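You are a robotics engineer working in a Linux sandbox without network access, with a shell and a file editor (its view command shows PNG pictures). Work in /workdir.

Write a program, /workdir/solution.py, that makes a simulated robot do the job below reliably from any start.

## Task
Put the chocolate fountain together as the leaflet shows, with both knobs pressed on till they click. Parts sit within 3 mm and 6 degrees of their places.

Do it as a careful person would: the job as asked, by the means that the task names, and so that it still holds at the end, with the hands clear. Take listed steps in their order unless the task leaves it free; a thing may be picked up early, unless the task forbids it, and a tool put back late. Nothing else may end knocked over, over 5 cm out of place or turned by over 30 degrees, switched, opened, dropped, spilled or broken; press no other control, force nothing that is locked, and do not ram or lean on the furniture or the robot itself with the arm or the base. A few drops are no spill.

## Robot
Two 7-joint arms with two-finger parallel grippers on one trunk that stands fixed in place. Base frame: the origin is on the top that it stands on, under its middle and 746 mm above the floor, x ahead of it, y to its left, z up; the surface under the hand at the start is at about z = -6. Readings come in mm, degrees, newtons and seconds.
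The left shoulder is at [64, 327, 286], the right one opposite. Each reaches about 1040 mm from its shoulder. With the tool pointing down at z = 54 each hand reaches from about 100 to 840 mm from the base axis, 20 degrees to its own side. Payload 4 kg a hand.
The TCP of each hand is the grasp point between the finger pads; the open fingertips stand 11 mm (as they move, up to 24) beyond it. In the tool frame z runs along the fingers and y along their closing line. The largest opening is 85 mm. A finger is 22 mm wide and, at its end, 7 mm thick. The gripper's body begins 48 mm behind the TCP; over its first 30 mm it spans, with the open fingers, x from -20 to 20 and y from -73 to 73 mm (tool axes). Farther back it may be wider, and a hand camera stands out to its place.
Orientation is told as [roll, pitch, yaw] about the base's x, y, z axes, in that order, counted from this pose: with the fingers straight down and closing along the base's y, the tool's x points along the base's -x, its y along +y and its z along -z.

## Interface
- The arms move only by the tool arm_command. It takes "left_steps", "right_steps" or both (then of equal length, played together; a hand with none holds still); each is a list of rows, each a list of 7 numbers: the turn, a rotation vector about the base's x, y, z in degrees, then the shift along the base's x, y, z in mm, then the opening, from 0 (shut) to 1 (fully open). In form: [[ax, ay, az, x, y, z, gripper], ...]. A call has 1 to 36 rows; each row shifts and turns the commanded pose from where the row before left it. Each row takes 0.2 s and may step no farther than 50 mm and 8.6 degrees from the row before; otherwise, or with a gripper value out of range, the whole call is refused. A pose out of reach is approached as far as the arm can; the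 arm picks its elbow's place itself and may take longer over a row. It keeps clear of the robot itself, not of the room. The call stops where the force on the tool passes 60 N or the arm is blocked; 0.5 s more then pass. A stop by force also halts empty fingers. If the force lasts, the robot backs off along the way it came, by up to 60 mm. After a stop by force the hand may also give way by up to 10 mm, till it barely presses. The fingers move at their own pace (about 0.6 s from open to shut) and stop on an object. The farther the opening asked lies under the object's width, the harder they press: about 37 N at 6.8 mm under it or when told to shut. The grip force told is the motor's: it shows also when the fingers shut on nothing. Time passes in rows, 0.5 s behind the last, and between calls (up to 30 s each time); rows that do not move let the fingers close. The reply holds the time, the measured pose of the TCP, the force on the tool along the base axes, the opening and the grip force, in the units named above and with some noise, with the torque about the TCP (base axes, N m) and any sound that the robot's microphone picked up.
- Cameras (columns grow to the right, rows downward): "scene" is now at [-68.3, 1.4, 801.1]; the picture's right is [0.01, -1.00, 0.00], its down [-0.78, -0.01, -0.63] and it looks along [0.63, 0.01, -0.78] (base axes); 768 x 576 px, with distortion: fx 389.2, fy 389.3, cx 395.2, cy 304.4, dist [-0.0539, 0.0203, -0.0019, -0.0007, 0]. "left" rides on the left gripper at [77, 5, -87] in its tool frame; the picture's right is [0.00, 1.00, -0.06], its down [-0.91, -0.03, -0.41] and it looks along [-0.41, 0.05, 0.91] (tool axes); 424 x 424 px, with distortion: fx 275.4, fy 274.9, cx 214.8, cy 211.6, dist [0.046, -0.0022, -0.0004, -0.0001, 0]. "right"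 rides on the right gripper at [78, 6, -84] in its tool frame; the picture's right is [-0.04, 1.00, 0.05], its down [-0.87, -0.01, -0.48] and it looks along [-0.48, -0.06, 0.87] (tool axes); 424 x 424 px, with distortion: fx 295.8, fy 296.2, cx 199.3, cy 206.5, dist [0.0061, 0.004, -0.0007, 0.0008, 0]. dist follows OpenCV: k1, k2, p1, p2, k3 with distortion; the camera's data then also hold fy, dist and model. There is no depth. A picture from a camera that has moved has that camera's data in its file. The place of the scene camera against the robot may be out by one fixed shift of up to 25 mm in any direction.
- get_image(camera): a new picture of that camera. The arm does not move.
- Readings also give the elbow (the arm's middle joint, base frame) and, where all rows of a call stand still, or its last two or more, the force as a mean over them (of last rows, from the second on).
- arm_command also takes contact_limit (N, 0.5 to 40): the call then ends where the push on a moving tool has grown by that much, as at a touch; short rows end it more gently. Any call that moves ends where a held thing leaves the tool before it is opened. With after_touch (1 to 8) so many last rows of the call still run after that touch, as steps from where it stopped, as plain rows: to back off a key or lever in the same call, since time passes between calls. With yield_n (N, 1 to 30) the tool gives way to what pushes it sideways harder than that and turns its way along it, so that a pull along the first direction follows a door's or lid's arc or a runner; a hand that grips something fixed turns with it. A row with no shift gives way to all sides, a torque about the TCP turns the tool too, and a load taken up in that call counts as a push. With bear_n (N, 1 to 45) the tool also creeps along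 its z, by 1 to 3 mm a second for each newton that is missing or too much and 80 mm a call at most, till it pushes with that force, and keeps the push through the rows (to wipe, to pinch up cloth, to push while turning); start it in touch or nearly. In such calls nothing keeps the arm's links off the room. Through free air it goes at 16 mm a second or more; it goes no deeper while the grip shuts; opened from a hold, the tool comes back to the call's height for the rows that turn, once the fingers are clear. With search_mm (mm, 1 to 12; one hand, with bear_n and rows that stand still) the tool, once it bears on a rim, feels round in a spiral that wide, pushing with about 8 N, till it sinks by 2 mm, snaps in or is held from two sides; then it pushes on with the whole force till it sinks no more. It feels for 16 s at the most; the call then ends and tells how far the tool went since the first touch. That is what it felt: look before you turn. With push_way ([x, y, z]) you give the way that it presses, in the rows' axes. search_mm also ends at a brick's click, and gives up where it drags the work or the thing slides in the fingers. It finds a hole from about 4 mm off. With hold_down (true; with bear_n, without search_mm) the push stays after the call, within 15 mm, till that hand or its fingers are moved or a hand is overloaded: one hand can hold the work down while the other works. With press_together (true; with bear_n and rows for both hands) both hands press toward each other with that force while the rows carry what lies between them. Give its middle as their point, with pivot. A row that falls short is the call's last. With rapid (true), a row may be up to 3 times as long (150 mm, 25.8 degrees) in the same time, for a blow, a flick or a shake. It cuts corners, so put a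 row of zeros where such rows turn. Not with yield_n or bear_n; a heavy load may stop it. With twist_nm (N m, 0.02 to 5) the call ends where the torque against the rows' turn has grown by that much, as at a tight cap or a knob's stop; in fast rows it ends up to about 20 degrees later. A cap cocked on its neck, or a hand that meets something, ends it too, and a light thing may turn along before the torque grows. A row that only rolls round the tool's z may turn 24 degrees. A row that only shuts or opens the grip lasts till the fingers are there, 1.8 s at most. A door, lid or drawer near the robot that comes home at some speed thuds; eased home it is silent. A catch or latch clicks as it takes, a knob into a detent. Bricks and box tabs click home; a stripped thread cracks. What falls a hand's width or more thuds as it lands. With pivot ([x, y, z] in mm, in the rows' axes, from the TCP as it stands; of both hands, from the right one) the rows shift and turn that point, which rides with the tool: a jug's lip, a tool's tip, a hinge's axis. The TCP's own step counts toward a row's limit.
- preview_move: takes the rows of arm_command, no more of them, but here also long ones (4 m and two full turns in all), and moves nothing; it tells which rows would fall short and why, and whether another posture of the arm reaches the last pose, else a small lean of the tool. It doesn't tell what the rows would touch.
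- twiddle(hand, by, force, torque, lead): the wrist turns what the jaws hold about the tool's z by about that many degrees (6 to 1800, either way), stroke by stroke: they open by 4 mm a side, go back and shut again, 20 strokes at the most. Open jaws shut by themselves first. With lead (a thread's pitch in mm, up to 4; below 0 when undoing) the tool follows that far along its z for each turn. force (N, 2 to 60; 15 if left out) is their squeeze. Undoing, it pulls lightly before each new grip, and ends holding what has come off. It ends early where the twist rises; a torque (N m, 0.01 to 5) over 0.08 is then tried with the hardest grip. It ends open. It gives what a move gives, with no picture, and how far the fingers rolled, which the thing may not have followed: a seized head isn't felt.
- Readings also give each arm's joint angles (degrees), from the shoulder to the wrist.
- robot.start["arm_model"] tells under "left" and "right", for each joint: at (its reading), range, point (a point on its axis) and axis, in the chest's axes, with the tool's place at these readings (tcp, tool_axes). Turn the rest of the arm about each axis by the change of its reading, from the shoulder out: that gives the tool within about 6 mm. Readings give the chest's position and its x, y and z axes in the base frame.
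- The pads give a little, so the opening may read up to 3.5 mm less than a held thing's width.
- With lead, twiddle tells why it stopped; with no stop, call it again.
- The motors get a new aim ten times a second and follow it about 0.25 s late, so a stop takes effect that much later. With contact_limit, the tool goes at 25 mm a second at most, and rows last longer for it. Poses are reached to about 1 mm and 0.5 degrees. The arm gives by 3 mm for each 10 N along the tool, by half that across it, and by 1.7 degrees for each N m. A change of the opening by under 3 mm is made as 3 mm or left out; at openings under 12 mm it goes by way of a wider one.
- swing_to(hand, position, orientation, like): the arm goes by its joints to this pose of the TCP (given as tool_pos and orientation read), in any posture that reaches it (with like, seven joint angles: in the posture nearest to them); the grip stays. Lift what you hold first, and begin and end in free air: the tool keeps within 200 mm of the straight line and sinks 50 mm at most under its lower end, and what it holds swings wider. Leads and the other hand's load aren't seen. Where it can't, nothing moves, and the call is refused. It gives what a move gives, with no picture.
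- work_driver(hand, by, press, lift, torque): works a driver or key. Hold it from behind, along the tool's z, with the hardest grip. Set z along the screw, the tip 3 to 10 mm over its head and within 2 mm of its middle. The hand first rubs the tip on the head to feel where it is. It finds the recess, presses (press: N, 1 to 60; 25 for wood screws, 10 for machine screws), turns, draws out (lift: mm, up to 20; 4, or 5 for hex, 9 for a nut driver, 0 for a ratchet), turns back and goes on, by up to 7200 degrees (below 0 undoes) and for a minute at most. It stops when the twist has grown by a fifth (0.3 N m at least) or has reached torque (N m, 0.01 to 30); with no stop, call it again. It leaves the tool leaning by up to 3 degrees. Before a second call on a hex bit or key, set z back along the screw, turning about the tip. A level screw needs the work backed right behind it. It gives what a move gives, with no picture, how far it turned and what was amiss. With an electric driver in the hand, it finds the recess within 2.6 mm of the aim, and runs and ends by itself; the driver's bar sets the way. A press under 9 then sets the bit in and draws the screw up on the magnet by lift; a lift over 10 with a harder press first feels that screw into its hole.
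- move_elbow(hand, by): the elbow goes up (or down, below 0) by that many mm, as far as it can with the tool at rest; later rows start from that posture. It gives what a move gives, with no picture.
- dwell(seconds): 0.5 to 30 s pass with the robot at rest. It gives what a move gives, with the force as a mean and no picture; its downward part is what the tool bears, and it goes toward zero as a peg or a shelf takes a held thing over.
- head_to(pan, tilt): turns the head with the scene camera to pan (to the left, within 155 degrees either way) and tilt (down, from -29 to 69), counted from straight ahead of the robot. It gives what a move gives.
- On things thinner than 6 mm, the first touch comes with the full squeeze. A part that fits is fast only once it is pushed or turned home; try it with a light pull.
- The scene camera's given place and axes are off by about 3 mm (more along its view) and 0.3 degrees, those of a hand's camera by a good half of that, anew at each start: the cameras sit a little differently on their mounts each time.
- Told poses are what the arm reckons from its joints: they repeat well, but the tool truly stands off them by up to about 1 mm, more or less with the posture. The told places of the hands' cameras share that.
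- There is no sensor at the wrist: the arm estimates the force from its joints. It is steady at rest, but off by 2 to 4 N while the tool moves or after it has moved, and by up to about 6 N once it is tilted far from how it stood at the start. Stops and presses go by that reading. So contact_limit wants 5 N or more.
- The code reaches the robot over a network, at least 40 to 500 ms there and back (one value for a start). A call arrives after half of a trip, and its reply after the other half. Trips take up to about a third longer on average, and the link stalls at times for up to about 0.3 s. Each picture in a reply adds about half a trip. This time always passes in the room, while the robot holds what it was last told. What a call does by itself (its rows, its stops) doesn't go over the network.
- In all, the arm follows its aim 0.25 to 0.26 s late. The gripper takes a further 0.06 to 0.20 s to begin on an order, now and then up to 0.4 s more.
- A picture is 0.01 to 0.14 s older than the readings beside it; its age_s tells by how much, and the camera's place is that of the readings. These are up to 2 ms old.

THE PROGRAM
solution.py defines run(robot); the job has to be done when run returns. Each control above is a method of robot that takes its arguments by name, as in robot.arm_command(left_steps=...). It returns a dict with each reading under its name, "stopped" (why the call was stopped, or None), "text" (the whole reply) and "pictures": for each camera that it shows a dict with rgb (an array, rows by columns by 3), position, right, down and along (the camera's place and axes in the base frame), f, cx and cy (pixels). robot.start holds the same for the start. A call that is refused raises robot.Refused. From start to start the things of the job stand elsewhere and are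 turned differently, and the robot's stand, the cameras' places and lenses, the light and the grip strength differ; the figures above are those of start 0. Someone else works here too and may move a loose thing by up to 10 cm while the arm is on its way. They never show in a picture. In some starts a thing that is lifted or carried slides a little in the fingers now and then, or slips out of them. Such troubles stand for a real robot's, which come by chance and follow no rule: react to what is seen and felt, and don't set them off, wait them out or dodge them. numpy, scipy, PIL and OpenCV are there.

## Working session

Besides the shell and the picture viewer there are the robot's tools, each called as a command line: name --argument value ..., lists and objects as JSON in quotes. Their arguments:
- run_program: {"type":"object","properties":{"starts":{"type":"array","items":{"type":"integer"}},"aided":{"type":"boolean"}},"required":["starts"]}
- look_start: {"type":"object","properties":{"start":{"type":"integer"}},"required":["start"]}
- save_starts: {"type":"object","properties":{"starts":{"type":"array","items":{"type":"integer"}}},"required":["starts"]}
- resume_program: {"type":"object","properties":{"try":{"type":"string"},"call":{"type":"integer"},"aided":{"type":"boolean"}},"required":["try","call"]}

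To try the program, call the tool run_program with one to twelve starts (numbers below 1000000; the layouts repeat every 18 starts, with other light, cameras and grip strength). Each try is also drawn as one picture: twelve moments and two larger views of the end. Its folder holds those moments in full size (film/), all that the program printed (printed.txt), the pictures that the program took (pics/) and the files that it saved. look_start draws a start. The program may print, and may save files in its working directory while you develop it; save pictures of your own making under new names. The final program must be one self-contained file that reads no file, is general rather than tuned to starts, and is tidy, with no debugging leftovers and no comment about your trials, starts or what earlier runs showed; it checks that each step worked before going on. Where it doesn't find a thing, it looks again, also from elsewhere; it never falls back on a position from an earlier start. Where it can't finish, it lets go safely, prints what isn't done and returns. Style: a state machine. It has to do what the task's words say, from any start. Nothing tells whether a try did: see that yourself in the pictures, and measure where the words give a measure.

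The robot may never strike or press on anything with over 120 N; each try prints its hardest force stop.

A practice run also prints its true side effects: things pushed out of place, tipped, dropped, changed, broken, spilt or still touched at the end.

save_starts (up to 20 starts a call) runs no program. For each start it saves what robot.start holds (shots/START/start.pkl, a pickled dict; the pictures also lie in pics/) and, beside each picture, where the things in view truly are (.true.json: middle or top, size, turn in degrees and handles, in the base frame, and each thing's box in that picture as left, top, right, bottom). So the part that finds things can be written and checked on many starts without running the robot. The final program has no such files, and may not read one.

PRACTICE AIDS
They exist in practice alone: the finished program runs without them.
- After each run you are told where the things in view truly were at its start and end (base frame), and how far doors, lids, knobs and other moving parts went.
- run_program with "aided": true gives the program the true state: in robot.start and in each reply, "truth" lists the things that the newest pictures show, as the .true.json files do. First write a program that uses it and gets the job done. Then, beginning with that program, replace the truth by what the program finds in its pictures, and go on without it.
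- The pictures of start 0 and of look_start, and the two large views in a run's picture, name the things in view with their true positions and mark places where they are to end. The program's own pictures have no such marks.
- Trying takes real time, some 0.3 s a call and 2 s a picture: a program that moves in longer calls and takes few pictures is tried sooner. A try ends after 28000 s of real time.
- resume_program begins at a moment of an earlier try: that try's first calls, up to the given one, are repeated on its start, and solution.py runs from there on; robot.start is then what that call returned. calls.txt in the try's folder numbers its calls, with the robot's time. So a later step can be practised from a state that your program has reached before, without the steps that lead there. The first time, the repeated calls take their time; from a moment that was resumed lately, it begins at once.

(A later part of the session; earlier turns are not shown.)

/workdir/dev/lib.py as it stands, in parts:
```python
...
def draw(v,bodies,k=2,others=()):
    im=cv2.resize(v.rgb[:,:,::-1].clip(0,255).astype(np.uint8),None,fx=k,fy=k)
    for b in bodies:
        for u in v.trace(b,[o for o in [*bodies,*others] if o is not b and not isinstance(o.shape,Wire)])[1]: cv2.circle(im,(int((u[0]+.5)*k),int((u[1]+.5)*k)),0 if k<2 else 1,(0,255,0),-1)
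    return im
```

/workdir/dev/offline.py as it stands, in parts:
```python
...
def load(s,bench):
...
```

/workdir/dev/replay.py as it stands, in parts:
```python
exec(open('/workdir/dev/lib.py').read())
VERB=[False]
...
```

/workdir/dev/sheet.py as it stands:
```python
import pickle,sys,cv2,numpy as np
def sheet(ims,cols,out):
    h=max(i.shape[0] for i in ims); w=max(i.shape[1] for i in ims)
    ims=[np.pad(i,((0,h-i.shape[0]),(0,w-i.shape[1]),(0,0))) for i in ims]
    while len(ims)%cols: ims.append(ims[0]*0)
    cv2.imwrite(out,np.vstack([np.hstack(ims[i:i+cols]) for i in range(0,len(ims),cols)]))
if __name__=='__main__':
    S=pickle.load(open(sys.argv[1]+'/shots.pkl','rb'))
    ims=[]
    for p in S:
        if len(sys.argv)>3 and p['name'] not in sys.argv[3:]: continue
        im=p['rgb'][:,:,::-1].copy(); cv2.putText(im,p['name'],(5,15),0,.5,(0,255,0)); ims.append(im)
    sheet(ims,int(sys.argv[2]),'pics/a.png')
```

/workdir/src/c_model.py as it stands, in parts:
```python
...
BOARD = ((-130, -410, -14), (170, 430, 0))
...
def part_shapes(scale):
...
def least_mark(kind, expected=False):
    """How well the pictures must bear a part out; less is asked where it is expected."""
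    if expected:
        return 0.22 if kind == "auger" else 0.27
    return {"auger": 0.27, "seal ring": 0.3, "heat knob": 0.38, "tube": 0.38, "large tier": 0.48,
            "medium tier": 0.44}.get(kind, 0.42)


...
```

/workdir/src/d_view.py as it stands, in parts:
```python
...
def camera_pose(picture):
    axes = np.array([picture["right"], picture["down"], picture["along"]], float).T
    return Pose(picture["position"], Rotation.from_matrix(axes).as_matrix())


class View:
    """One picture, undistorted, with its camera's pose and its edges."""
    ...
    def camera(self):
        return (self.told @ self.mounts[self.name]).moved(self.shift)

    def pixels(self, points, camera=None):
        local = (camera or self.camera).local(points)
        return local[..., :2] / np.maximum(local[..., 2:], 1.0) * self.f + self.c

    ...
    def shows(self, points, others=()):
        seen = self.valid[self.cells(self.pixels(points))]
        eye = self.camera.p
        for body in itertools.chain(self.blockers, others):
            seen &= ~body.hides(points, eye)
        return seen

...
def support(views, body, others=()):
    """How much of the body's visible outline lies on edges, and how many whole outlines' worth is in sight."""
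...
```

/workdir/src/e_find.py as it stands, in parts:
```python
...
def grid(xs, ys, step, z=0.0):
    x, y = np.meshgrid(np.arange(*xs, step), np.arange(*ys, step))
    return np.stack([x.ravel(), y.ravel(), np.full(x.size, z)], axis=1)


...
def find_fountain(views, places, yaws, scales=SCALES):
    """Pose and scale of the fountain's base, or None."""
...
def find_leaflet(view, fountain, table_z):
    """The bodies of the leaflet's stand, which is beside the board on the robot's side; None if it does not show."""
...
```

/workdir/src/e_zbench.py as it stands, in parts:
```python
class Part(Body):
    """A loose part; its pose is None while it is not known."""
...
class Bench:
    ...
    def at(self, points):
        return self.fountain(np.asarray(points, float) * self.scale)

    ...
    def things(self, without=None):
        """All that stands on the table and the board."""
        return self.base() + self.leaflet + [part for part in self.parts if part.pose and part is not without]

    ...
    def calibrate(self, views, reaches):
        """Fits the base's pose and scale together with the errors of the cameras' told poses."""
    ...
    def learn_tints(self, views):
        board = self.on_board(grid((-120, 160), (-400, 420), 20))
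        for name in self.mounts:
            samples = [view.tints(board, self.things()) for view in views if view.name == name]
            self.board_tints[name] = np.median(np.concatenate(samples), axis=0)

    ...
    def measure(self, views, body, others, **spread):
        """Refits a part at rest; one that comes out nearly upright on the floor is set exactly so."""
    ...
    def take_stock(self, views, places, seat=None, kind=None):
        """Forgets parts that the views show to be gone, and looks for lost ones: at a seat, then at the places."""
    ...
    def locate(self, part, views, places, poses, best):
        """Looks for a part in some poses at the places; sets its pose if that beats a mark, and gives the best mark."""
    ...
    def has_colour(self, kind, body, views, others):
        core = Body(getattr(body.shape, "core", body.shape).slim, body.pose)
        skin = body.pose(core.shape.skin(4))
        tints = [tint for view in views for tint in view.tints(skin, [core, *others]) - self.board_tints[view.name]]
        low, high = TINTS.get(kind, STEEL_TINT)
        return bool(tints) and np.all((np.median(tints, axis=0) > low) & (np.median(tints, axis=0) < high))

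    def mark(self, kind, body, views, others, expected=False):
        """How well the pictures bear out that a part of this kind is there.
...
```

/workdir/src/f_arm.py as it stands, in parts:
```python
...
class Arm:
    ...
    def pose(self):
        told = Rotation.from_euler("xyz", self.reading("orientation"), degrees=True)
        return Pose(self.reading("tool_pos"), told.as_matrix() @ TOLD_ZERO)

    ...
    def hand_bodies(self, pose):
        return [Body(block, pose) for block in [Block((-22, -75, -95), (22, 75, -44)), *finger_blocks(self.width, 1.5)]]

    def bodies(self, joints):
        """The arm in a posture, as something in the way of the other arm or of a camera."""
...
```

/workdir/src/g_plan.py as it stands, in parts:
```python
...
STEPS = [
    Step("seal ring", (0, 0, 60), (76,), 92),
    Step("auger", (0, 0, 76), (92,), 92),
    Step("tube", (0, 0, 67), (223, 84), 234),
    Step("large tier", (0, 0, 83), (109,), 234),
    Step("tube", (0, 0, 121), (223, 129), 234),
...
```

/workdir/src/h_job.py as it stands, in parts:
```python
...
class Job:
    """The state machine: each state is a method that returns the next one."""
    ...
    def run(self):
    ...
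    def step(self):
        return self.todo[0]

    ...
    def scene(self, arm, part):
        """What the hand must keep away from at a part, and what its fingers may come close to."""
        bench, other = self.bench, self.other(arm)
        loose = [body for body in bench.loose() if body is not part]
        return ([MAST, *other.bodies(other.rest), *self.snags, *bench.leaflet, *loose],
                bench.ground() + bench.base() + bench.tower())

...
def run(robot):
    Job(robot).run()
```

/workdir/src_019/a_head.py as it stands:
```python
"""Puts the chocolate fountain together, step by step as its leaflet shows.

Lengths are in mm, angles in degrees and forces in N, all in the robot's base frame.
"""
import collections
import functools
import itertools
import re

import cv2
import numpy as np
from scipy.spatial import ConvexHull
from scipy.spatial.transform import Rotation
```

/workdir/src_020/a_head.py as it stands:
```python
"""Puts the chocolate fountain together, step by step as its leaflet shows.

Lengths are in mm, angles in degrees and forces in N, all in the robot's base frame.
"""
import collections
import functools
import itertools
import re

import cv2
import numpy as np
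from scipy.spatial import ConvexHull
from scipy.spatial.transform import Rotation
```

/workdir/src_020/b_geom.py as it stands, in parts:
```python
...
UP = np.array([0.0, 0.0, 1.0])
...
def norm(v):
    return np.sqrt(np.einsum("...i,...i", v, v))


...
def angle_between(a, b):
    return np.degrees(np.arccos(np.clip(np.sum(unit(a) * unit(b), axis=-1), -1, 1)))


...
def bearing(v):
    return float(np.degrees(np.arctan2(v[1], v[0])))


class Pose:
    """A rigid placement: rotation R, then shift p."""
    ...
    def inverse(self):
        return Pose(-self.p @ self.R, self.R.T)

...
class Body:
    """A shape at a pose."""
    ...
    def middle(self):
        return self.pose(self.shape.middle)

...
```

```bash
cd /workdir; cat src/d_view.py src/e_find.py
```

```text
# -------------------------------------------------------------------- seeing

def camera_pose(picture):
    axes = np.array([picture["right"], picture["down"], picture["along"]], float).T
    return Pose(picture["position"], Rotation.from_matrix(axes).as_matrix())


class View:
    """One picture, undistorted, with its camera's pose and its edges."""

    BINS = 12

    def __init__(self, picture, name, mounts, blockers=()):
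        self.name, self.mounts, self.blockers = name, mounts, list(blockers)
        self.told, self.shift = camera_pose(picture), np.zeros(3)
        self.f = np.array([picture["f"], picture.get("fy", picture["f"])], float)
        self.c = np.array([picture["cx"], picture["cy"]], float)
        lens = np.array([[self.f[0], 0, self.c[0]], [0, self.f[1], self.c[1]], [0, 0, 1]])
        rgb = np.asarray(picture["rgb"], np.float32)
        self.size = np.array(rgb.shape[1::-1])
        maps = cv2.initUndistortRectifyMap(lens, np.array(picture.get("dist", np.zeros(5)), float), None, lens,
                                           rgb.shape[1::-1], cv2.CV_32FC1)
        self.valid = (maps[0] > 2) & (maps[0] < self.size[0] - 3) & (maps[1] > 2) & (maps[1] < self.size[1] - 3)
        self.valid[[0, -1]] = self.valid[:, [0, -1]] = False
        straight = cv2.remap(rgb, *maps, cv2.INTER_CUBIC, borderMode=cv2.BORDER_REPLICATE)
        self.rgb = cv2.GaussianBlur(straight, (0, 0), 0.8)
        tone = np.sqrt(np.maximum(self.rgb, 0) + 25)
        grey = tone.mean(axis=2, keepdims=True)
        tone = grey + 1.8 * (tone - grey)
        gx, gy = (cv2.Scharr(tone, -1, *order, scale=1 / 32) for order in ((1, 0), (0, 1)))
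        self.tensor = np.stack([np.sum(a * b, axis=2) for a, b in ((gx, gx), (gx, gy), (gy, gy))], axis=2)
        self.faint = max(7 * float(np.median(self.tensor[..., 0] + self.tensor[..., 2])), 0.012)
        self.spread = {}

    @property
    def camera(self):
        return (self.told @ self.mounts[self.name]).moved(self.shift)

    def pixels(self, points, camera=None):
        local = (camera or self.camera).local(points)
        return local[..., :2] / np.maximum(local[..., 2:], 1.0) * self.f + self.c

    def cells(self, pixels):
        at = np.clip(np.rint(pixels), 0, self.size - 1).astype(int)
        return at[..., 1], at[..., 0]

    def shows(self, points, others=()):
        seen = self.valid[self.cells(self.pixels(points))]
        eye = self.camera.p
        for body in itertools.chain(self.blockers, others):
            seen &= ~body.hides(points, eye)
        return seen

    def tints(self, points, others):
        """For the points in sight, the logarithms of red over green and of green over blue."""
        colours = self.rgb[self.cells(self.pixels(points[self.shows(points, others)]))]
        return -np.diff(np.log(np.maximum(colours, 0) + 6), axis=1)

    def brightness(self, points):
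        return np.log(np.maximum(self.rgb[self.cells(self.pixels(points))], 0) + 10).mean(axis=-1)

    def striking(self):
        """Where the picture differs from its wider surroundings."""
        small = cv2.resize(np.uint8(self.rgb.clip(0, 255)), None, fx=0.25, fy=0.25, interpolation=cv2.INTER_AREA)
        surroundings = cv2.resize(cv2.medianBlur(small, 25), tuple(self.size))
        difference = norm(np.log((np.maximum(self.rgb, 0) + 20) / (surroundings + 20.0)))
        return cv2.dilate(np.uint8(difference > 0.25), np.ones((13, 13))) > 0

    def trace(self, body, others=(), step=2.5):
        """The body's visible outline: its points in the body's frame, their pixels and normals, the share in sight."""
        camera = self.camera
        spacing = step * norm(body.middle - camera.p) / self.f[0]
        local, tangents = body.shape.outline(body.pose.local(camera.p), spacing)
        seen = self.shows(body.pose(local), others)
        local, tangents = local[seen], tangents[seen]
        pixels = self.pixels(body.pose(local), camera)
        way = unit(self.pixels(body.pose(local + 0.1 * tangents), camera) - pixels)
        return local, pixels, way[:, ::-1] * [1, -1], float(seen.mean()) if len(seen) else 0.0

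    def across(self, pixels, normals, offsets):
        """Squared contrast across and along the outline, at offsets from it."""
        at = (pixels[:, None] + offsets[:, None] * normals[:, None]).astype(np.float32)
        xx, xy, yy = np.moveaxis(cv2.remap(self.tensor, at, None, cv2.INTER_CUBIC), 2, 0)
        nx, ny = normals[:, :1], normals[:, 1:]
        square = np.maximum(xx * nx * nx + 2 * xy * nx * ny + yy * ny * ny, 1e-9)
        return square, np.maximum(xx + yy - square, 0)

    def edges_near(self, pixels, normals, reach):
        """For each outline point the offset of the likeliest edge along its normal, and that edge's quality."""
        offsets = np.arange(-reach - 0.75, reach + 1, 0.75)
        square, stray = self.across(pixels, normals, offsets)
        quality = (square / (square + 8 * stray + self.faint))[:, 1:-1]
        level = np.log(square)
        left, mid, right = level[:, :-2], level[:, 1:-1], level[:, 2:]
        quality = quality * ((mid >= left) & (mid > right))
        where = offsets[1:-1] + 0.375 * (right - left) / np.maximum(2 * mid - left - right, 1e-6) * (quality > 0)
        best = np.argmax(quality * square[:, 1:-1] ** 0.15 * np.exp(-(where / reach) ** 2), axis=1)
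        rows = np.arange(len(best))
        return where[rows, best], quality[rows, best]

    def response(self, slack):
        """Edge quality for each direction, spread over some pixels."""
        if slack not in self.spread:
            xx, xy, yy = np.moveaxis(self.tensor, 2, 0)
            total = xx + yy
            crest = total >= 0.9 * cv2.GaussianBlur(total, (0, 0), 1.3)
            kernel = cv2.getStructuringElement(cv2.MORPH_ELLIPSE, (2 * slack + 1,) * 2)
            layers = []
            for nx, ny, _ in map(heading, np.arange(self.BINS) * 180 / self.BINS):
                square = xx * nx * nx + 2 * xy * nx * ny + yy * ny * ny
                quality = crest * square / (square + 8 * (total - square) + self.faint)
                layers.append(cv2.blur(cv2.dilate(np.uint8(255 * np.clip(quality, 0, 1)), kernel), (3, 3)))
            self.spread[slack] = np.array(layers) * self.valid
        return self.spread[slack]


def support(views, body, others=()):
    """How much of the body's visible outline lies on edges, and how many whole outlines' worth is in sight."""
    total, sight = 0.0, 1e-9
    for view in views:
        _, pixels, normals, share = view.trace(body, others)
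        if len(pixels) >= 8:
            where, quality = view.edges_near(pixels, normals, 2.25)
            total += share * np.mean(quality * np.exp(-(where / 1.7) ** 2))
            sight += share
    return total / sight, sight


def gleam(kind, tube, views, others):
    """The share of a lying tube's length along which it shows the bright streak of polished steel."""
    if kind != "tube" or abs(tube.pose.axis[2]) > 0.6:
        return 0.0
    along = np.linspace(0.06, 0.94, 9)
    centres = tube.pose(along[:, None] * tube.shape.height * UP)
    radii = tube.shape.radius * np.where(along < 0.58, 1, 0.74)
    found = [[False]]
    for view in views:
        side = unit(np.cross(tube.pose.axis, view.camera.p - tube.middle))
        light = view.brightness(centres + np.linspace(-0.9, 0.9, 9)[:, None, None] * radii[:, None] * side)
        found.append((light.max(axis=0) > light[[0, -1]].max(axis=0) + 0.25)[view.shows(centres, others)])
    return np.concatenate(found).mean()


def fit(views, bodies_at, spread, others=(), reaches=(4.5, 3, 3, 1.5, 1.5), camera_at=None, start=None):
    """The parameters, each expected within its spread of zero, whose bodies lie best on the pictures' edges."""
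    spread = np.asarray(spread, float)
    x = np.zeros(len(spread)) if start is None else np.array(start, float)
    camera_at = camera_at or (lambda view, _: view.camera)
    nudges = np.diag(spread * 1e-3)
    for reach in reaches:
        bodies = bodies_at(x)
        nudged = [bodies_at(x + nudge) for nudge in nudges]
        lhs, rhs = np.eye(len(x)), -x / spread
        for view in views:
            camera = camera_at(view, x)
            cameras = [camera_at(view, x + nudge) for nudge in nudges]
            for i, body in enumerate(bodies):
                rest = [b for b in bodies if b is not body and not isinstance(b.shape, Wire)]
                local, _, normals, _ = view.trace(body, [*others, *rest])
                if len(local) < 5:
                    continue
                pixels = view.pixels(body.pose(local), camera)
                where, quality = view.edges_near(pixels, normals, reach)
                moved = [view.pixels(b[i].pose(local * b[i].shape.reach / body.shape.reach), c)
                         for b, c in zip(nudged, cameras)]
                slopes = 1e3 * np.sum((np.array(moved) - pixels) * normals, axis=2).T
                weight = quality ** 2 / (1 + (2.5 * where / reach) ** 2) / max(1.0, reach / 1.5) ** 2
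                lhs += slopes.T @ (slopes * weight[:, None])
                rhs += slopes.T @ (weight * where)
        x = x + np.linalg.solve(lhs, rhs) * spread
    return x


@functools.lru_cache(maxsize=6000)
def coarse_outline(shape, eye):
    """Some points and tangents of a shape's outline."""
    points, tangents = shape.outline(np.array(eye), 5.0)
    pick = np.linspace(0, len(points) - 1, min(len(points), 70)).astype(int)
    return points[pick], tangents[pick]


def sweep(views, shape, ways, middles, others=()):
    """How well the shape matches the pictures, for each way it may be turned and each place of its middle.

    The places are the same for all ways, or differ in height only.
    """
    middles = np.broadcast_to(middles, (len(ways), *middles.shape[-2:]))
    total, weight, best = np.zeros((3, *middles.shape[:2]))
    tiles = np.floor(middles[0, :, :2] / 110) @ [1000, 1]
    for view in views:
        camera = view.camera
        seen = view.shows(middles.mean(axis=0), others)
        for tile, (i, axes) in itertools.product(np.unique(tiles[seen]), enumerate(ways)):
            index = np.flatnonzero(seen & (tiles == tile))
            pose = centred(shape, middles[i, index].mean(axis=0), axes).pose
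            local, tangents = coarse_outline(shape, tuple(np.floor(pose.local(camera.p) / 30) * 30 + 15))
            way = view.pixels(pose(local + 0.1 * tangents), camera) - view.pixels(pose(local), camera)
            bins = np.rint(np.arctan2(-way[:, 0], way[:, 1]) / np.pi * View.BINS).astype(int) % View.BINS
            offsets = (local - shape.middle) @ axes.T @ camera.R
            at = np.float32(camera.local(middles[i, index]))[:, None] + np.float32(offsets)
            rows, columns = view.cells(at[..., :2] / at[..., 2:] * np.float32(view.f) + np.float32(view.c))
            slack = int(np.clip(round(1.8 * view.f[0] / at[..., 2].mean()), 1, 4))
            marks = view.response(slack)[bins, rows, columns].mean(axis=1) / 255
            total[i, index] += marks
            weight[i, index] += view.valid[rows, columns].mean(axis=1)
            best[i, index] = np.maximum(best[i, index], marks)
    return 0.7 * total / (weight + 0.3) + 0.3 * best


def centred(shape, middle, axes):
    return Body(shape, Pose(middle - axes @ shape.middle, axes))


def peaks(scores, places, count, apart):
    """Indices of the best places, some way apart."""
    scores, found = scores.copy(), []
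    while len(found) < count and scores.max(initial=0) > 0:
        found.append(int(scores.argmax()))
        scores[norm(places[:, :2] - places[found[-1], :2]) < apart] = 0
    return found


def grid(xs, ys, step, z=0.0):
    x, y = np.meshgrid(np.arange(*xs, step), np.arange(*ys, step))
    return np.stack([x.ravel(), y.ravel(), np.full(x.size, z)], axis=1)


def fountain_bodies(pose, scale):
    """Bowl, knob shafts and coloured discs of the fountain's base."""
    return [Body(Revolved(BOWL, scale), pose),
            *(Body(Revolved(SHAFT, scale), pose @ Pose(np.array(disc) * scale)) for disc in DISCS),
            Body(Wire([circle(disc, DISC_RADIUS) for disc in DISCS], scale), pose)]


def panel_outline(scale):
    (x, _, _), (_, y, z) = PANEL
    top = [(x, 90, z), (x, y, z), (-x, y, z), (-x, 90, z)]
    return Wire([top, *(circle(disc, DISC_RADIUS) for disc in DISCS)], scale)


def find_fountain(views, places, yaws, scales=SCALES):
    """Pose and scale of the fountain's base, or None."""
    found = []
    for scale in scales:
        bowl, panel = Revolved(BOWL, scale), panel_outline(scale)
        for i in peaks(sweep(views, bowl, [np.eye(3)], places + bowl.middle)[0], places, 2, 30):
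            place = places[i] + fit(views, lambda x: [Body(bowl, Pose(places[i] + x))], (5, 5, 4),
                                    reaches=(4.5, 3, 1.5))
            standing = Body(bowl, Pose(place))
            mark = support(views, standing)[0]
            if mark > 0.2:
                panel_mark, yaw = max((support(views, Body(panel, Pose(place, turn(UP * yaw))), [standing])[0], yaw)
                                      for yaw in yaws)
                found.append((mark + panel_mark, yaw, scale, place))
    if not found:
        return None
    _, yaw, scale, place = max(found, key=lambda entry: entry[0])
    return Pose(place, turn(UP * yaw)), scale


def find_leaflet(view, fountain, table_z):
    """The bodies of the leaflet's stand, which is beside the board on the robot's side; None if it does not show."""
    places = fountain(grid((-400, -170), (-220, 240), 5)) * [1, 1, 0] + UP * table_z
    found = []
    for yaw, scale in itertools.product(range(-24, 25, 2), SCALES):
        axes = turn(UP * yaw) @ fountain.R
        edges = Wire(LEAFLET_EDGES, scale)
        scores = sweep([view], edges, [axes], places + axes @ edges.middle)[0]
        found.append((scores.max(), scale, Pose(places[scores.argmax()], axes)))
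    fitted = []
    for _, scale, pose in sorted(found, key=lambda entry: -entry[0])[:6]:
        def stand(x):
            return [Body(Wire(LEAFLET_EDGES, scale + x[3]), Pose(pose.p + [x[0], x[1], 0], turn(UP * x[2]) @ pose.R))]
        x = fit([view], stand, (6, 6, 2, 0.02))
        fitted.append((support([view], stand(x)[0])[0], stand(x)[0].pose, scale + x[3]))
    mark, pose, scale = max(fitted, key=lambda entry: entry[0])
    return leaflet_bodies(pose, scale) if mark > 0.45 else None
```

```bash
cd /workdir; grep -n -E "SURVEY|SEARCH|locate" runs/019_start95/log.txt | head -40; cat dev/lib.py; cat src/a_head.py src/c_model.py
```

```text
1:q[49] locate large tier upright_poses 0.62 [ 496.71 -325.33   22.9 ] 0.00
2:q[49] locate medium tier upright_poses 0.55 [ 655.37 -346.58   22.9 ] 0.00
3:q[49] locate small tier upright_poses 0.62 [716.07 -65.56  22.9 ] 0.00
4:q[49] locate tube upright_poses 0.51 [599.62 339.45  33.97] 0.00
5:q[49] locate tube upright_poses 0.44 [748.26 422.3   21.05] 0.00
6:q[49] locate tube upright_poses 0.38 None None
7:q[49] locate crown upright_poses 0.42 None None
8:q[49] locate seal ring upright_poses 0.68 [652.98 305.31   8.37] 0.00
9:q[49] locate heat knob upright_poses 0.65 [605.2  277.13  13.63] 0.00
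10:q[49] locate motor knob upright_poses 0.66 [640.52 437.71   0.71] 0.00
11:q[49] locate auger upright_poses 0.44 [469.33 242.65  78.26] 0.00
12:q[49] locate tube fallen_poses 0.47 [748.26 422.3   21.05] 0.00
13:q[49] locate tube fallen_poses 0.49 [387.76 308.66   9.75] 89.45
14:q[49] locate crown fallen_poses 0.42 None None
15:q[49] locate tube propped_poses 0.50 [748.26 422.3   21.05] 0.00
16:q[49] locate crown propped_poses 0.42 None None
17:[49] SURVEY [568.17  23.56   5.25] 92.24 cpu 224.79 lost ['crown']
29:q[96] locate crown upright_poses 0.43 [ 743.74 -192.47   10.24] 22.42
30:q[96] locate crown fallen_poses 0.46 [ 743.74 -192.47   10.24] 22.42
31:q[96] locate crown propped_poses 0.49 [ 743.74 -192.47   10.24] 22.42
32:[96] SEARCH [568.17  23.56   5.25] 92.24 cpu 16.13 lost []
152:q[348] locate tube upright_poses 0.38 None None
153:q[348] locate tube fallen_poses 0.38 None None
154:q[348] locate tube propped_poses 0.38 None None
155:[348] SEARCH [568.17  23.56   5.25] 92.24 cpu 22.97 lost ['tube']
162:q[392] locate tube upright_poses 0.38 None None
163:q[392] locate tube fallen_poses 0.38 None None
164:q[392] locate tube propped_poses 0.38 None None
165:[392] SEARCH [568.17  23.56   5.25] 92.24 cpu 167.75 lost ['tube']
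172:q[446] locate tube upright_poses 0.38 None None
173:q[446] locate tube fallen_poses 0.38 None None
174:q[446] locate tube propped_poses 0.38 None None
175:[446] SEARCH [568.17  23.56   5.25] 92.24 cpu 158.96 lost ['tube']
182:q[491] locate tube upright_poses 0.38 None None
183:q[491] locate tube fallen_poses 0.38 None None
184:q[491] locate tube propped_poses 0.38 None None
185:[491] SEARCH [568.17  23.56   5.25] 92.24 cpu 158.72 lost ['tube']
192:q[537] locate tube upright_poses 0.38 None None
193:q[537] locate tube fallen_poses 0.38 None None
194:q[537] locate tube propped_poses 0.38 None None
import pickle,sys,glob,json,time,os
os.environ['OPENBLAS_NUM_THREADS']='1'
sys.path.insert(0,'/workdir/dev')
from sheet import sheet
for f in sorted(glob.glob('/workdir/src/*.py')): exec(compile(open(f).read(),f,'exec'))
np.set_printoptions(precision=2,suppress=True,linewidth=170)
def draw(v,bodies,k=2,others=()):
    im=cv2.resize(v.rgb[:,:,::-1].clip(0,255).astype(np.uint8),None,fx=k,fy=k)
    for b in bodies:
        for u in v.trace(b,[o for o in [*bodies,*others] if o is not b and not isinstance(o.shape,Wire)])[1]: cv2.circle(im,(int((u[0]+.5)*k),int((u[1]+.5)*k)),0 if k<2 else 1,(0,255,0),-1)
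    return im
"""Puts the chocolate fountain together, step by step as its leaflet shows.

The job is a state machine (class Job). After overview and survey, each step of the leaflet runs

    choose -> reach -> grasp -> carry -> watch -> align <-> lower -> release -> verify -> (press) -> advance

A check that fails raises a Setback, which leads by recover back to choose, and to search for a part that is lost.
Too many setbacks in one step lead to let_go. The job ends with finish and report.

Lengths are in mm, angles in degrees and forces in N, all in the robot's base frame.
"""
import collections
import functools
import itertools
import re

import cv2
import numpy as np
from scipy.spatial import ConvexHull
from scipy.spatial.transform import Rotation

# ------------------------------------------------------------------- shapes
# Shapes at full size; their common scale is measured in the survey. The fountain's frame has its
# origin under the bowl's middle, with y toward the knob panel.

SCALES = (0.9, 0.93, 0.96, 0.99, 1.02)
BOWL = [(0, 0), (83.2, 0), (77.6, 51.8), (68, 52), (68, 56.5), (103.1, 85.5), (99.9, 88.2), (66.1, 59.8),
        (15.5, 59.8), (15.5, 75), (4, 75), (4, 91), (0, 91)]
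PANEL = ((-65, 50, 0), (65, 180, 40))
DISCS = [(-29.7, 140, 40.2), (29.7, 140, 40.2)]
DISC_RADIUS = 17.7
SHAFT = [(0, 0), (2.6, 0), (2.6, 10.3), (0, 10.3)]
BOARD = ((-130, -410, -14), (170, 430, 0))
TABLE = ((-620, -650), (280, 670))


def circle(centre, radius):
    return [np.add(centre, radius * heading(a)) for a in range(0, 361, 10)]


def tier_profile(radius, knee):
    return [(radius - 2, 0), (radius, 0), knee, (23, 23.4), (23, 38), (15.7, 38), (15.7, 20), (21, 20),
            (knee[0] - 2, knee[1] - 2)]


class Auger(Revolved):
    """Its envelope is what may be touched; hub, shaft and coil are what is seen."""

    ENVELOPE = [(0, 0), (10.3, 0), (10.3, 153), (5.2, 153), (5.2, 158), (0, 158)]
    CORE = [(0, 0), (10.3, 0), (10.3, 18.5), (5.1, 18.5), (5.1, 158), (0, 158)]
    COIL_SPAN, COIL_RADIUS, PITCH, WIRE = (25, 153), 7.5, 14.5, 2.9
    SPINS = [turn(UP * spin) for spin in range(0, 360, 90)]

    def __init__(self, scale):
        super().__init__(self.ENVELOPE, scale)
        self.core = Revolved(self.CORE, scale)
        z = np.arange(*self.COIL_SPAN, self.PITCH / 16)
        phi = 2 * np.pi * z / self.PITCH
        self.coil = np.stack([self.COIL_RADIUS * np.cos(phi), self.COIL_RADIUS * np.sin(phi), z], axis=1) * scale
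        self.wire, self.pitch = self.WIRE * scale, self.PITCH * scale

    def outline(self, eye, spacing):
        points, tangents = self.core.outline(eye, spacing)
        stride = max(1, int(round(spacing / 2.5)))
        coil, way = self.coil[::stride], unit(np.gradient(self.coil, axis=0))[::stride]
        side = self.wire * unit(np.cross(way, eye - coil))
        points, tangents = np.concatenate([points, coil + side, coil - side]), np.concatenate([tangents, way, way])
        offset = self.coil - points[:, None]
        ahead = np.einsum("ijk,ik->ij", offset, unit(eye - points))
        behind_coil = (ahead > self.wire) & (np.sum(offset ** 2, axis=2) - ahead ** 2 < 0.9 * self.wire ** 2)
        seen = ~behind_coil.any(axis=1) & ~self.core.hides(points, eye)
        return points[seen], tangents[seen]


class Knob(Revolved):
    """Its two ends look alike but for the dark hole in the lower one."""

    def __init__(self, scale):
        super().__init__([(0, 0), (13.4, 0), (13.4, 16), (13, 17.1), (12.1, 17.8), (0, 17.9)], scale)


def part_shapes(scale):
    profiles = {
        "large tier": tier_profile(68, (54.9, 13)),
        "medium tier": tier_profile(54, (44.2, 14)),
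        "small tier": tier_profile(40, (34.5, 15)),
        "tube": [(17, 0), (20.5, 0), (20.5, 36), (15.2, 36), (15.2, 62), (11.7, 62), (11.7, 11), (17, 11)],
        "crown": [(16.3, 0), (20.2, 0), (20.2, 15), (27, 26.5), (23.7, 26.6), (16.3, 15)],
        "seal ring": [(16, 0), (23, 0), (23, 6.5), (16, 6.5)],
    }
    return {**{kind: Revolved(profile, scale) for kind, profile in profiles.items()},
            "heat knob": Knob(scale), "motor knob": Knob(scale), "auger": Auger(scale)}


# Bounds on a part's colour against the board's: logarithms of red over green, and of green over blue.
TINTS = {"seal ring": ((0.18, -1), (9, 9)), "heat knob": ((0.18, -1), (9, 9)),
         "motor knob": ((-9, -9), (0.02, -0.04)), "crown": ((-9, 0.15), (0.4, 9))}
STEEL_TINT = ((-9, -9), (0.18, 0.4))


def least_mark(kind, expected=False):
    """How well the pictures must bear a part out; less is asked where it is expected."""
    if expected:
        return 0.22 if kind == "auger" else 0.27
    return {"auger": 0.27, "seal ring": 0.3, "heat knob": 0.38, "tube": 0.38, "large tier": 0.48,
            "medium tier": 0.44}.get(kind, 0.42)


# The leaflet's stand, from the middle of its foot plate, with x the way it faces.
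LEAFLET_EDGES = [[(-58.5, -217, 273), (-58.5, 217, 273)],
                 [(30, -218, 2), (-100, -218, 2), (-100, 218, 2), (30, 218, 2)]]


def leaflet_bodies(pose, scale):
    sheet = pose @ Pose(np.array([99, 0, 0]) * scale, turn([0, -30, 0]))
    return [Body(Block((-4, -222, 0), (3, 222, 319), scale), sheet),
            Body(Block((-110, -150, 0), (0, 150, 270), scale), sheet),
            Body(Block((-100, -218, 0), (99, 218, 3), scale), pose)]


def tip_reach(width):
    """How far the fingertips stand beyond the TCP at an opening."""
    return np.sqrt(57.5 ** 2 - (width / 2 - 5.5) ** 2) - 33


def finger_blocks(width, grow=0.0):
    """Pads, finger backs and knuckles in the tool frame."""
    y, z = width / 2, tip_reach(width)
    spans = [((-11, y, z - 38), (11, y + 7, z)), ((-11, y + 5, z - 44), (11, y + 14, z - 6)),
             ((-19, y + 3, z - 60), (19, y + 33, z - 38))]
    return [Block((np.array(low) - grow) * [1, side, 1], (np.array(high) + grow) * [1, side, 1])
            for low, high in spans for side in (1, -1)]


def fill_with_balls(block, radius):
    """Rows of x, y, z and radius for balls that fill a block."""
    radius = min(radius, (block.high - block.low).min() / 2)
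    spans = [np.linspace(low, high, int(np.ceil((high - low) / (1.6 * radius) - 1e-6)) + 1)
             for low, high in zip(block.low + radius, block.high - radius)]
    return [(*centre, radius) for centre in itertools.product(*spans)]


@functools.lru_cache(maxsize=None)
def hand_balls(width):
    """The gripper with its cameras and the wrist as balls in the tool frame."""
    fixed = [Block((-20, -35, -95), (20, 35, -48)), Block((-19, -72, -92), (19, 72, -52)),
             Block((-56, -20, -122), (-30, 20, -75)), Block((62, -22, -120), (104, 22, -76)),
             Block((36, -14, -128), (70, 14, -100)), Block((34, -47, -163), (90, 47, -135))]
    balls = [ball for block in finger_blocks(width) + fixed for ball in fill_with_balls(block, 13)]
    balls += [(0, 0, z, 42) for z in (-120, -150)] + [(0, 0, z, 47) for z in range(-190, -320, -40)]
    return np.array(balls)


def tool_axes(azimuth, tilt):
    """The tool leaning from straight down toward an azimuth, with its camera on the upper side."""
    return turn(UP * azimuth) @ turn([0, -tilt, 0]) @ np.diag([1.0, -1.0, -1.0])
```

```bash
cd /workdir; cat src/f_arm.py; nproc
```

```text
# -------------------------------------------------------------------- moving

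class Setback(Exception):
    """A step did not work out; the job recovers and tries again."""


class Refusal(Setback):
    """The robot has refused a call."""


TOLD_ZERO = np.diag([-1.0, 1.0, -1.0])
OPEN = 85.0
ROOMS = (28, 16)


def about(axis, degrees):
    """A stack of rotations about the y (1) or z (2) axis."""
    c, s = np.cos(np.radians(degrees)), np.sin(np.radians(degrees))
    i, j = (axis + 1) % 3, (axis + 2) % 3
    R = np.zeros(np.shape(degrees) + (3, 3))
    R[..., axis, axis], R[..., i, i], R[..., j, j], R[..., j, i], R[..., i, j] = 1, c, c, s, -s
    return R


class Link:
    """The connection to the robot, with its latest readings and the sounds heard."""

    def __init__(self, robot):
        self.robot, self.readings, self.sounds = robot, dict(robot.start), []

    def call(self, control, **arguments):
        try:
            reply = getattr(self.robot, control)(**arguments)
        except self.robot.Refused as refusal:
            raise Refusal(f"{control} was refused: {refusal}") from None
        self.readings.update(reply)
        self.sounds += re.findall("snap|click|pop", str(reply.get("heard")))
        return reply


class Arm:
    """One arm: its kinematics, the room it takes up, and its moves."""

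    SWIVELS = np.array([0.0, -25, 25, -50, 50, -75, 75])
    EXITS = [(25, 0), (55, 0), (110, 0), (110, 70), (170, 0), (190, 110), (225, 0), (280, 60), (330, 170),
             (0, -80), (90, -80)]
    HIGH_PLACES = [(400, 440, 420), (400, 440, 520), (560, 330, 420), (560, 180, 420), (520, 20, 420)]

    def __init__(self, link, name):
        self.link, self.name = link, name
        self.side = 1 if name == "left" else -1
        self.aim, self.opening = self.pose, OPEN
        self.load, self.least_width, self.loss = None, 0.0, None
        self.goal, self.shunned = self.joints, []
        self.read_model(link.readings["arm_model"][name])
        picture = link.readings["pictures"].get(name) or link.call("get_image", camera=name)["pictures"][name]
        self.camera = self.pose.inverse() @ camera_pose(picture)
        self.rest, = self.easy_postures([(400, 440, 390)], [15])
        self.waypoints = list(self.easy_postures(self.HIGH_PLACES, (15, -80, 80)))

    def read_model(self, model):
        """Link lengths and joint senses, from the model turned back to its upright zero posture."""
        frame = Pose(self.link.readings["chest position"], np.array(self.link.readings["chest axes"]).T)
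        points, senses = [], []
        for point, axis, angle in zip(model["point"], model["axis"], model["at"]):
            points.append(frame(point))
            senses.append(np.sign(np.sum(frame.R @ axis)))
            frame = frame @ Pose().turned(turn(-angle * unit(axis)), np.array(point))
        self.senses, self.limits = np.array(senses), np.array(model["range"])
        self.shoulder = np.array([*points[0][:2], points[1][2]])
        self.upper, self.fore = points[3][2] - points[1][2], points[5][2] - points[3][2]
        self.offsets = points[2][1] - points[0][1], points[5][1] - points[2][1]
        self.hand = frame(model["tcp"])[2] - points[5][2]
        self.flange = frame.R @ np.array(model["tool_axes"]).T

    def reading(self, what):
        return np.array(self.link.readings[f"{self.name}_{what}"], float)

    @property
    def pose(self):
        told = Rotation.from_euler("xyz", self.reading("orientation"), degrees=True)
        return Pose(self.reading("tool_pos"), told.as_matrix() @ TOLD_ZERO)

    @property
    def joints(self):
        return self.reading("joint angles")

    @property
    def width(self):
        return float(self.reading("gripper_width"))

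    @property
    def resting(self):
        return np.abs(self.joints - self.rest).max() < 8

    @property
    def held(self):
        return Body(self.load.shape, self.pose @ self.load.pose)

    def forward(self, joints):
        """Elbow, wrist, TCP and tool axes for rows of joint angles."""
        q = (joints * self.senses).T
        upper = about(2, q[0]) @ about(1, q[1])
        rolled = upper @ about(2, q[2])
        fore = rolled @ about(1, q[3])
        axes = fore @ about(2, q[4]) @ about(1, q[5]) @ about(2, q[6]) @ self.flange
        elbow = self.shoulder + upper @ [0, self.offsets[0], self.upper]
        wrist = elbow + fore @ [0, self.offsets[1], self.fore]
        return elbow, wrist, wrist + self.hand * axes[..., 2], axes

    def postures(self, pose):
        """Joint angles for a pose, one row for each elbow swivel and wrist flip, and how awkward each is."""
        target = pose.p - self.hand * pose.axis - self.shoulder
        (a, b), c3, s3 = self.offsets, np.cos(np.radians(self.SWIVELS)), np.sin(np.radians(self.SWIVELS))
        u, v = 2 * self.upper * self.fore, 2 * a * self.fore * s3
        rest = (target @ target - a * a - b * b - 2 * a * b * c3 - self.upper ** 2 - self.fore ** 2) / np.hypot(u, v)
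        q4 = np.arctan2(v, u) + np.arccos(np.clip(rest, -1, 1))
        out = self.fore * np.sin(q4)
        wx, wy, wz = out * c3 - b * s3, a + out * s3 + b * c3, self.upper + self.fore * np.cos(q4)
        level = np.sqrt(np.maximum(target[:2] @ target[:2] - wy ** 2, 0))
        q1 = np.arctan2(target[1], target[0]) - np.arctan2(wy, level)
        q2 = np.arctan2(level, target[2]) - np.arctan2(wx, wz)
        q1, q2, q4 = np.degrees([q1, q2, q4])
        fore = about(2, q1) @ about(1, q2) @ about(2, self.SWIVELS) @ about(1, q4)
        W = fore.transpose(0, 2, 1) @ pose.R @ self.flange.T
        q5, q6, q7 = np.degrees([np.arctan2(W[:, 1, 2], W[:, 0, 2]), np.arccos(np.clip(W[:, 2, 2], -1, 1)),
                                 np.arctan2(W[:, 2, 1], -W[:, 2, 0])])
        rows = np.concatenate([np.stack([q1, q2, self.SWIVELS, q4, q5 + flip, q6 * sense, q7 + flip], axis=1)
                               for flip, sense in ((0, 1), (180, -1))])
        joints = (rows * self.senses + 180) % 360 - 180
        room = np.minimum(joints - self.limits[:, 0], self.limits[:, 1] - joints).min(axis=1)
        cost = (np.abs(joints[:, 2]) / 60 + np.abs(joints[:, 4]) / 200 + np.maximum(25 - room, 0) / 10
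                + np.maximum(20 - np.abs(joints[:, 5]), 0) / 10 + np.maximum(np.abs(joints[:, 0]) - 80, 0) / 5
                + np.maximum(np.abs(joints[:, 3]) - 120, 0) / 5
                + sum(1.5 * (np.abs(joints - posture).max(axis=1) < 30) for posture in self.shunned))
        reached = np.tile((np.abs(rest) < 1) & (level > 0), 2) & (room > 7)
        return joints, np.where(reached, cost, np.inf)

    def link_balls(self, joints):
        elbow, wrist, _, _ = self.forward(joints)
        share = np.linspace(0, 1, 7)[:, None]
        centres = np.concatenate([elbow[:, None] + 0.7 * share * (self.shoulder - elbow)[:, None],
                                  elbow[:, None] + share * (wrist - elbow)[:, None]], axis=1)
        return as_balls(centres, 54.0)

    def balls(self, joints):
        """Arm, hand and load as balls, for rows of joint angles."""
        _, _, tcp, axes = self.forward(joints)
        local = hand_balls(round(self.width))
        if self.load:
            local = np.concatenate([local, as_balls(self.load.pose(self.load.shape.skin(14)))])
        placed = np.repeat(local[None], len(joints), axis=0)
        placed[..., :3] = local[:, :3] @ axes.transpose(0, 2, 1) + tcp[:, None]
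        return np.concatenate([placed, self.link_balls(joints)], axis=1)

    def hand_bodies(self, pose):
        return [Body(block, pose) for block in [Block((-22, -75, -95), (22, 75, -44)), *finger_blocks(self.width, 1.5)]]

    def bodies(self, joints):
        """The arm in a posture, as something in the way of the other arm or of a camera."""
        elbow, wrist, tcp, axes = self.forward(joints)
        pose = Pose(tcp, axes)
        ends = [self.shoulder * [1, 1, 0], self.shoulder, elbow, wrist, pose([0, 0, -120])]
        rods = [Body(Revolved([(0, -40), (54, -40), (54, norm(b - a) + 40), (0, norm(b - a) + 40)]),
                     Pose(a, turn_onto(UP, b - a))) for a, b in zip(ends, ends[1:])]
        return [*rods, Body(Block((30, -48, -165), (105, 48, -75)), pose), *self.hand_bodies(pose)]

    def route(self, goal, obstacles, room):
        """Postures that lead to the goal with some room from the obstacles, by way of raised poses if need be.

        A stop on the way is a posture with the room asked for there, which is less at both ends.
        """
        def free(first, second):
            change = second[0] - first[0]
            joints = np.linspace(first[0], second[0], int(np.abs(change) @ [0.5, 0.5, 0.3, 0.4, 0.2, 0.25, 0.1]) + 3)
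            tcp = self.forward(joints)[2]
            wanted = np.minimum(first[1] + 0.15 * norm(tcp - tcp[0]), second[1] + 0.15 * norm(tcp - tcp[-1]))
            return all(np.all(gaps(self.balls(joints[i::3]), obstacles) >= np.minimum(wanted[i::3], room))
                       for i in range(3))

        def exits(end):
            _, _, tcp, axes = self.forward(end[0])
            inward = unit((self.shoulder - tcp) * [1, 1, 0])
            yield end
            for rise, back in self.EXITS:
                options, cost = self.postures(Pose(tcp + rise * UP + back * inward, axes))
                change = np.where(np.isfinite(cost), np.abs(options - end[0]).max(axis=1), np.inf)
                if change.min() < 70 and free(end, (options[change.argmin()], room)):
                    yield options[change.argmin()], room

        start = self.joints
        ends = list(zip([start, goal], np.minimum(gaps(self.balls(np.array([start, goal])), obstacles) - 3, room)))
        if free(*ends):
            return [goal]
        outs, ins = (list(exits(end)) for end in ends)
        for first, last in sorted(itertools.product(outs, ins),
                                  key=lambda pair: norm(pair[0][0] - start) + norm(pair[1][0] - goal)):
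            if free(first, last):
                return [first[0], last[0], goal]
        for middle in sorted(self.waypoints, key=lambda joints: norm(joints - start) + norm(joints - goal)):
            first = next((stop for stop in outs if free(stop, (middle, room))), None)
            last = first and next((stop for stop in ins if free(stop, (middle, room))), None)
            if last:
                return [first[0], middle, last[0], goal]
        return []

    def easy_postures(self, places, azimuths):
        """Postures with the hand nearly straight down, where it reaches; y and azimuth count toward the arm's side."""
        for (x, y, z), azimuth in itertools.product(places, azimuths):
            options, cost = self.postures(Pose([x, y * self.side, z], tool_axes(azimuth * self.side, 10)))
            if np.isfinite(cost.min()):
                yield options[cost.argmin()]

    def travel(self, goal, obstacles, rooms=ROOMS):
        """Goes clear of the obstacles to a posture; tells whether there was a way."""
        stops = next(filter(None, (self.route(goal, obstacles, room) for room in rooms)), [])
        self.goal = goal
        for start, end in zip([self.joints, *stops], stops):
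            if np.abs(end - start).max() > 0.3:
                self.swing(start, end)
        return bool(stops)

    def swing(self, start, end):
        """Goes by the joints, in pieces short enough for each to be taken straight; by rows where that is refused."""
        _, _, tcp, axes = self.forward(np.linspace(start, end, 9))
        goal, change = Pose(tcp[-1], axes[-1]), np.abs(end - start).max()
        bulge = norm(tcp - np.linspace(tcp[0], tcp[-1], 9)).max()
        if bulge < 90 and tcp[:, 2].min() > min(tcp[0, 2], tcp[-1, 2]) - 20 and change < 150:
            angles = Rotation.from_matrix(goal.R @ TOLD_ZERO).as_euler("xyz", degrees=True)
            try:
                return self.arrive(goal, self.link.call("swing_to", hand=self.name, position=goal.p.tolist(),
                                                        orientation=angles.tolist(), like=end.tolist())["stopped"])
            except Refusal:
                if change < 15:
                    return self.arrive(goal, not self.glide(goal))
        self.swing(start, (start + end) / 2)
        return self.swing((start + end) / 2, end)

    def arrive(self, goal, stopped):
        there = not stopped and norm(self.pose.p - goal.p) < 8
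        self.aim = goal if there else self.pose
        self.check_load()
        if not there:
            raise Setback(f"the {self.name} arm was stopped on its way")

    def rows(self, steps, openings=None, **options):
        """Runs rows of turn and shift, and keeps track of the commanded pose."""
        openings = [self.opening] * len(steps) if openings is None else openings
        rows = [[*map(float, step), float(opening) / OPEN] for step, opening in zip(steps, openings)]
        reply = self.link.call("arm_command", **{f"{self.name}_steps": rows}, **options)
        total, self.opening = np.sum(steps, axis=0), openings[-1]
        if reply["stopped"]:
            total = total * np.clip((self.pose.p - self.aim.p) @ total[3:] / max(total[3:] @ total[3:], 1e-9), 0, 1)
        self.aim = Pose(self.aim.p + total[3:], turn(total[:3]) @ self.aim.R)
        if norm(self.aim.p - self.pose.p) > 20:
            self.aim = self.pose
        self.check_load()
        return reply

    def glide(self, goal, speed=100.0, touch=None):
        """Goes straight to a pose; tells whether it got there without being stopped."""
        step = np.r_[rotvec_of(goal.R @ self.aim.R.T), goal.p - self.aim.p]
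        count = int(np.clip(np.ceil(max(norm(step[:3]) / 4, norm(step[3:]) / (0.2 * speed))), 1, 36))
        return not self.rows([step / count] * count, **({"contact_limit": touch} if touch else {}))["stopped"]

    def hold(self, count, **options):
        """Runs rows that stand still; like every move, this checks that the load is still held."""
        self.rows([np.zeros(6)] * count, **options)

    def set_opening(self, width, count=1):
        widths = np.linspace(self.opening, np.clip(width, 0, OPEN), count + 1)[1:]
        self.rows([np.zeros(6)] * (count + 1), [*widths, widths[-1]])

    def check_load(self):
        if self.load and self.width < self.least_width:
            self.load, self.loss = None, self.pose.p
            raise Setback(f"the part has left the {self.name} hand")


2
```

save_starts --starts '[113]'

```text
shots/113: start.pkl, pics/000_scene.true.json, pics/000_right.true.json, pics/000_left.true.json
```

```bash
cd /workdir; cat > dev/offl.py <<'E'
exec(open('/workdir/dev/lib.py').read())
VERB=[False]
def log(*a,quiet=False):
    if VERB[0]: print('   ',*[round(x,2) if isinstance(x,float) else x for x in a])
class Off:
    def __init__(s,run):
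        n=run.split('start')[1]; s.start=pickle.load(open(f'/workdir/shots/{n}/start.pkl','rb'))
        s.job=j=Job(type('R',(),{'start':s.start})); s.files=sorted(glob.glob(f'/workdir/runs/{run}/pics/*.png'))[3:]
    def view(s,f):
        j=s.job; name=f[:-4].split('_')[-1]; p=json.load(open(f[:-3]+'json')); p['rgb']=cv2.imread(f)[:,:,::-1]
        bl=[]
        for a in j.arms:
            bl+=a.hand_bodies(camera_pose(p)@a.camera.inverse()) if a.name==name else a.bodies(a.rest)
        return View(p,name,j.bench.mounts,bl)
    def span(s,a,b): return [s.view(f) for f in s.files if a<=int(os.path.basename(f)[:3])<=b]
    def survey(s,stock=True):
        j=s.job; bench=j.bench; V=[s.view(f) for f in s.files[:15]]; scene=V[0]; close=V[1:4]+V[8:11]; wide=V[4:8]+V[11:15]
        found=find_fountain([scene], grid((300, 850), (-350, 350), 5, 8), range(-90, 90, 3))
        bench.fountain, bench.board, bench.scale = found[0], *found
        rough, yaw = bench.fountain, round(bearing(bench.fountain.R[:, 0]))
        bench.leaflet=find_leaflet(scene, found[0], found[0].p[2] - 14)
        places = np.concatenate([grid((-40, 40), (-40, 40), 3, z) + rough.p * [1, 1, 0] for z in (-8, 0, 8, 16, 24)])
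        found = find_fountain(close[::2], places, range(yaw - 8, yaw + 9))
        bench.fountain, bench.board, bench.scale = found[0], *found
        bench.mounts["scene"] = Pose((bench.fountain.p - rough.p) @ scene.told.R)
        views = [scene, *close, *wide]
        bench.calibrate(views, (9, 6, 4.5, 3, 2.25, 1.5))
        bench.leaflet = find_leaflet(scene, bench.fountain, bench.at(BOARD[0])[2]) or bench.leaflet
        bench.learn_tints(views)
        bench.parts = [Part(kind, shape) for kind, shape in part_shapes(bench.scale).items() for step in STEPS if step.kind == kind]
        s.places=bench.at(grid((-240, 280), (-500, 520), 3.5))
        if stock: bench.take_stock(views, s.places)
        return views
E
cat > /tmp/t.py <<'E'
exec(open('/workdir/dev/offl.py').read())
o=Off('022_start113'); V=o.survey(False); b=o.job.bench
crown=[p for p in b.parts if p.kind=='crown'][0]
VERB[0]=True
for p in b.parts: b.locate(p,V,o.places,b.upright_poses,0.2 if p is crown else least_mark(p.kind))
true=Body(crown.shape,crown.pose)
ims=[]
for name,vs in (('survey',V),('s1',o.span(77,149)),('s2',o.span(195,280)),('s3',o.span(282,341))):
    crown.pose=None; oth=b.things(crown)
    near=[v for v in vs if v.shows(true.middle[None],oth)[0]]
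    m=b.measure(near,true,oth)
    print(name,len(near),m.middle,angle_between(m.pose.axis,UP),b.has_colour('crown',m,near,oth),b.mark('crown',m,near,oth,True),[(v.name[0],round(support([v],m,oth)[0],2),round(norm(v.camera.p-m.middle))) for v in near])
    b.locate(crown,vs,o.places,b.upright_poses,0.1)
    for v in near[:8]:
        u=v.pixels(m.middle).astype(int)*4; im=np.pad(draw(v,[m],4),((100,100),(100,100),(0,0))); ims.append(im[u[1]:u[1]+200,u[0]:u[0]+200])
    while len(ims)%8: ims.append(ims[0]*0)
sheet(ims,8,'/tmp/s1.png')
E
time python3 /tmp/t.py
```

```text
    locate large tier upright_poses 0.68 [ 496.05 -325.58   22.  ] 0.0
    locate medium tier upright_poses 0.56 [ 654.9  -346.98   22.  ] 0.0
    locate small tier upright_poses 0.68 [717.12 -65.23  22.  ] 0.0
    locate tube upright_poses 0.57 [599.62 339.79  33.1 ] 0.0
    locate tube upright_poses 0.47 [748.12 422.33  20.15] 0.0
    locate tube upright_poses 0.38 None None
    locate crown upright_poses 0.41 [ 743.52 -191.63   10.66] 24.21
    locate seal ring upright_poses 0.69 [653.55 306.13   7.44] 0.0
    locate heat knob upright_poses 0.67 [605.11 277.82  12.71] 0.0
    locate motor knob upright_poses 0.64 [640.37 438.18  -0.24] 0.0
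    locate auger upright_poses 0.43 [469.5  243.38  77.5 ] 0.0
survey 8 [ 743.5  -191.7    10.71] 24.3978054297719 True 0.41260699278514185 [('s', np.float64(0.28), 1149), ('l', np.float64(0.47), 553), ('r', np.float64(0.52), 485), ('r', np.float64(0.38), 501), ('l', np.float64(0.54), 438), ('r', np.float64(0.23), 658), ('r', np.float64(0.46), 497), ('r', np.float64(0.51), 416)]
    locate crown upright_poses 0.41 [ 743.52 -191.63   10.66] 24.21
s1 4 [ 744.45 -192.08    9.12] 23.18570735594307 True 0.36599427598284007 [('l', np.float64(0.59), 384), ('r', np.float64(0.35), 496), ('r', np.float64(0.3), 747), ('s', np.float64(0.28), 1150)]
    locate crown upright_poses 0.36 [ 744.44 -191.92    9.24] 22.84
s2 4 [ 744.21 -193.05    9.49] 22.673058964252586 True 0.356927491333885 [('l', np.float64(0.48), 464), ('r', np.float64(0.35), 508), ('r', np.float64(0.42), 778), ('s', np.float64(0.26), 1150)]
    locate crown upright_poses 0.36 [ 744.22 -192.96    9.48] 22.5
s3 6 [ 743.41 -191.51   10.25] 23.061112095918087 True 0.4641178669224527 [('l', np.float64(0.57), 406), ('l', np.float64(0.44), 447), ('r', np.float64(0.33), 516), ('r', np.float64(0.55), 373), ('r', np.float64(0.73), 282), ('s', np.float64(0.28), 1149)]
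    locate crown upright_poses 0.46 [ 743.41 -191.49   10.23] 22.91
real	0m57.980s
user	0m57.242s
sys	0m0.719s
```

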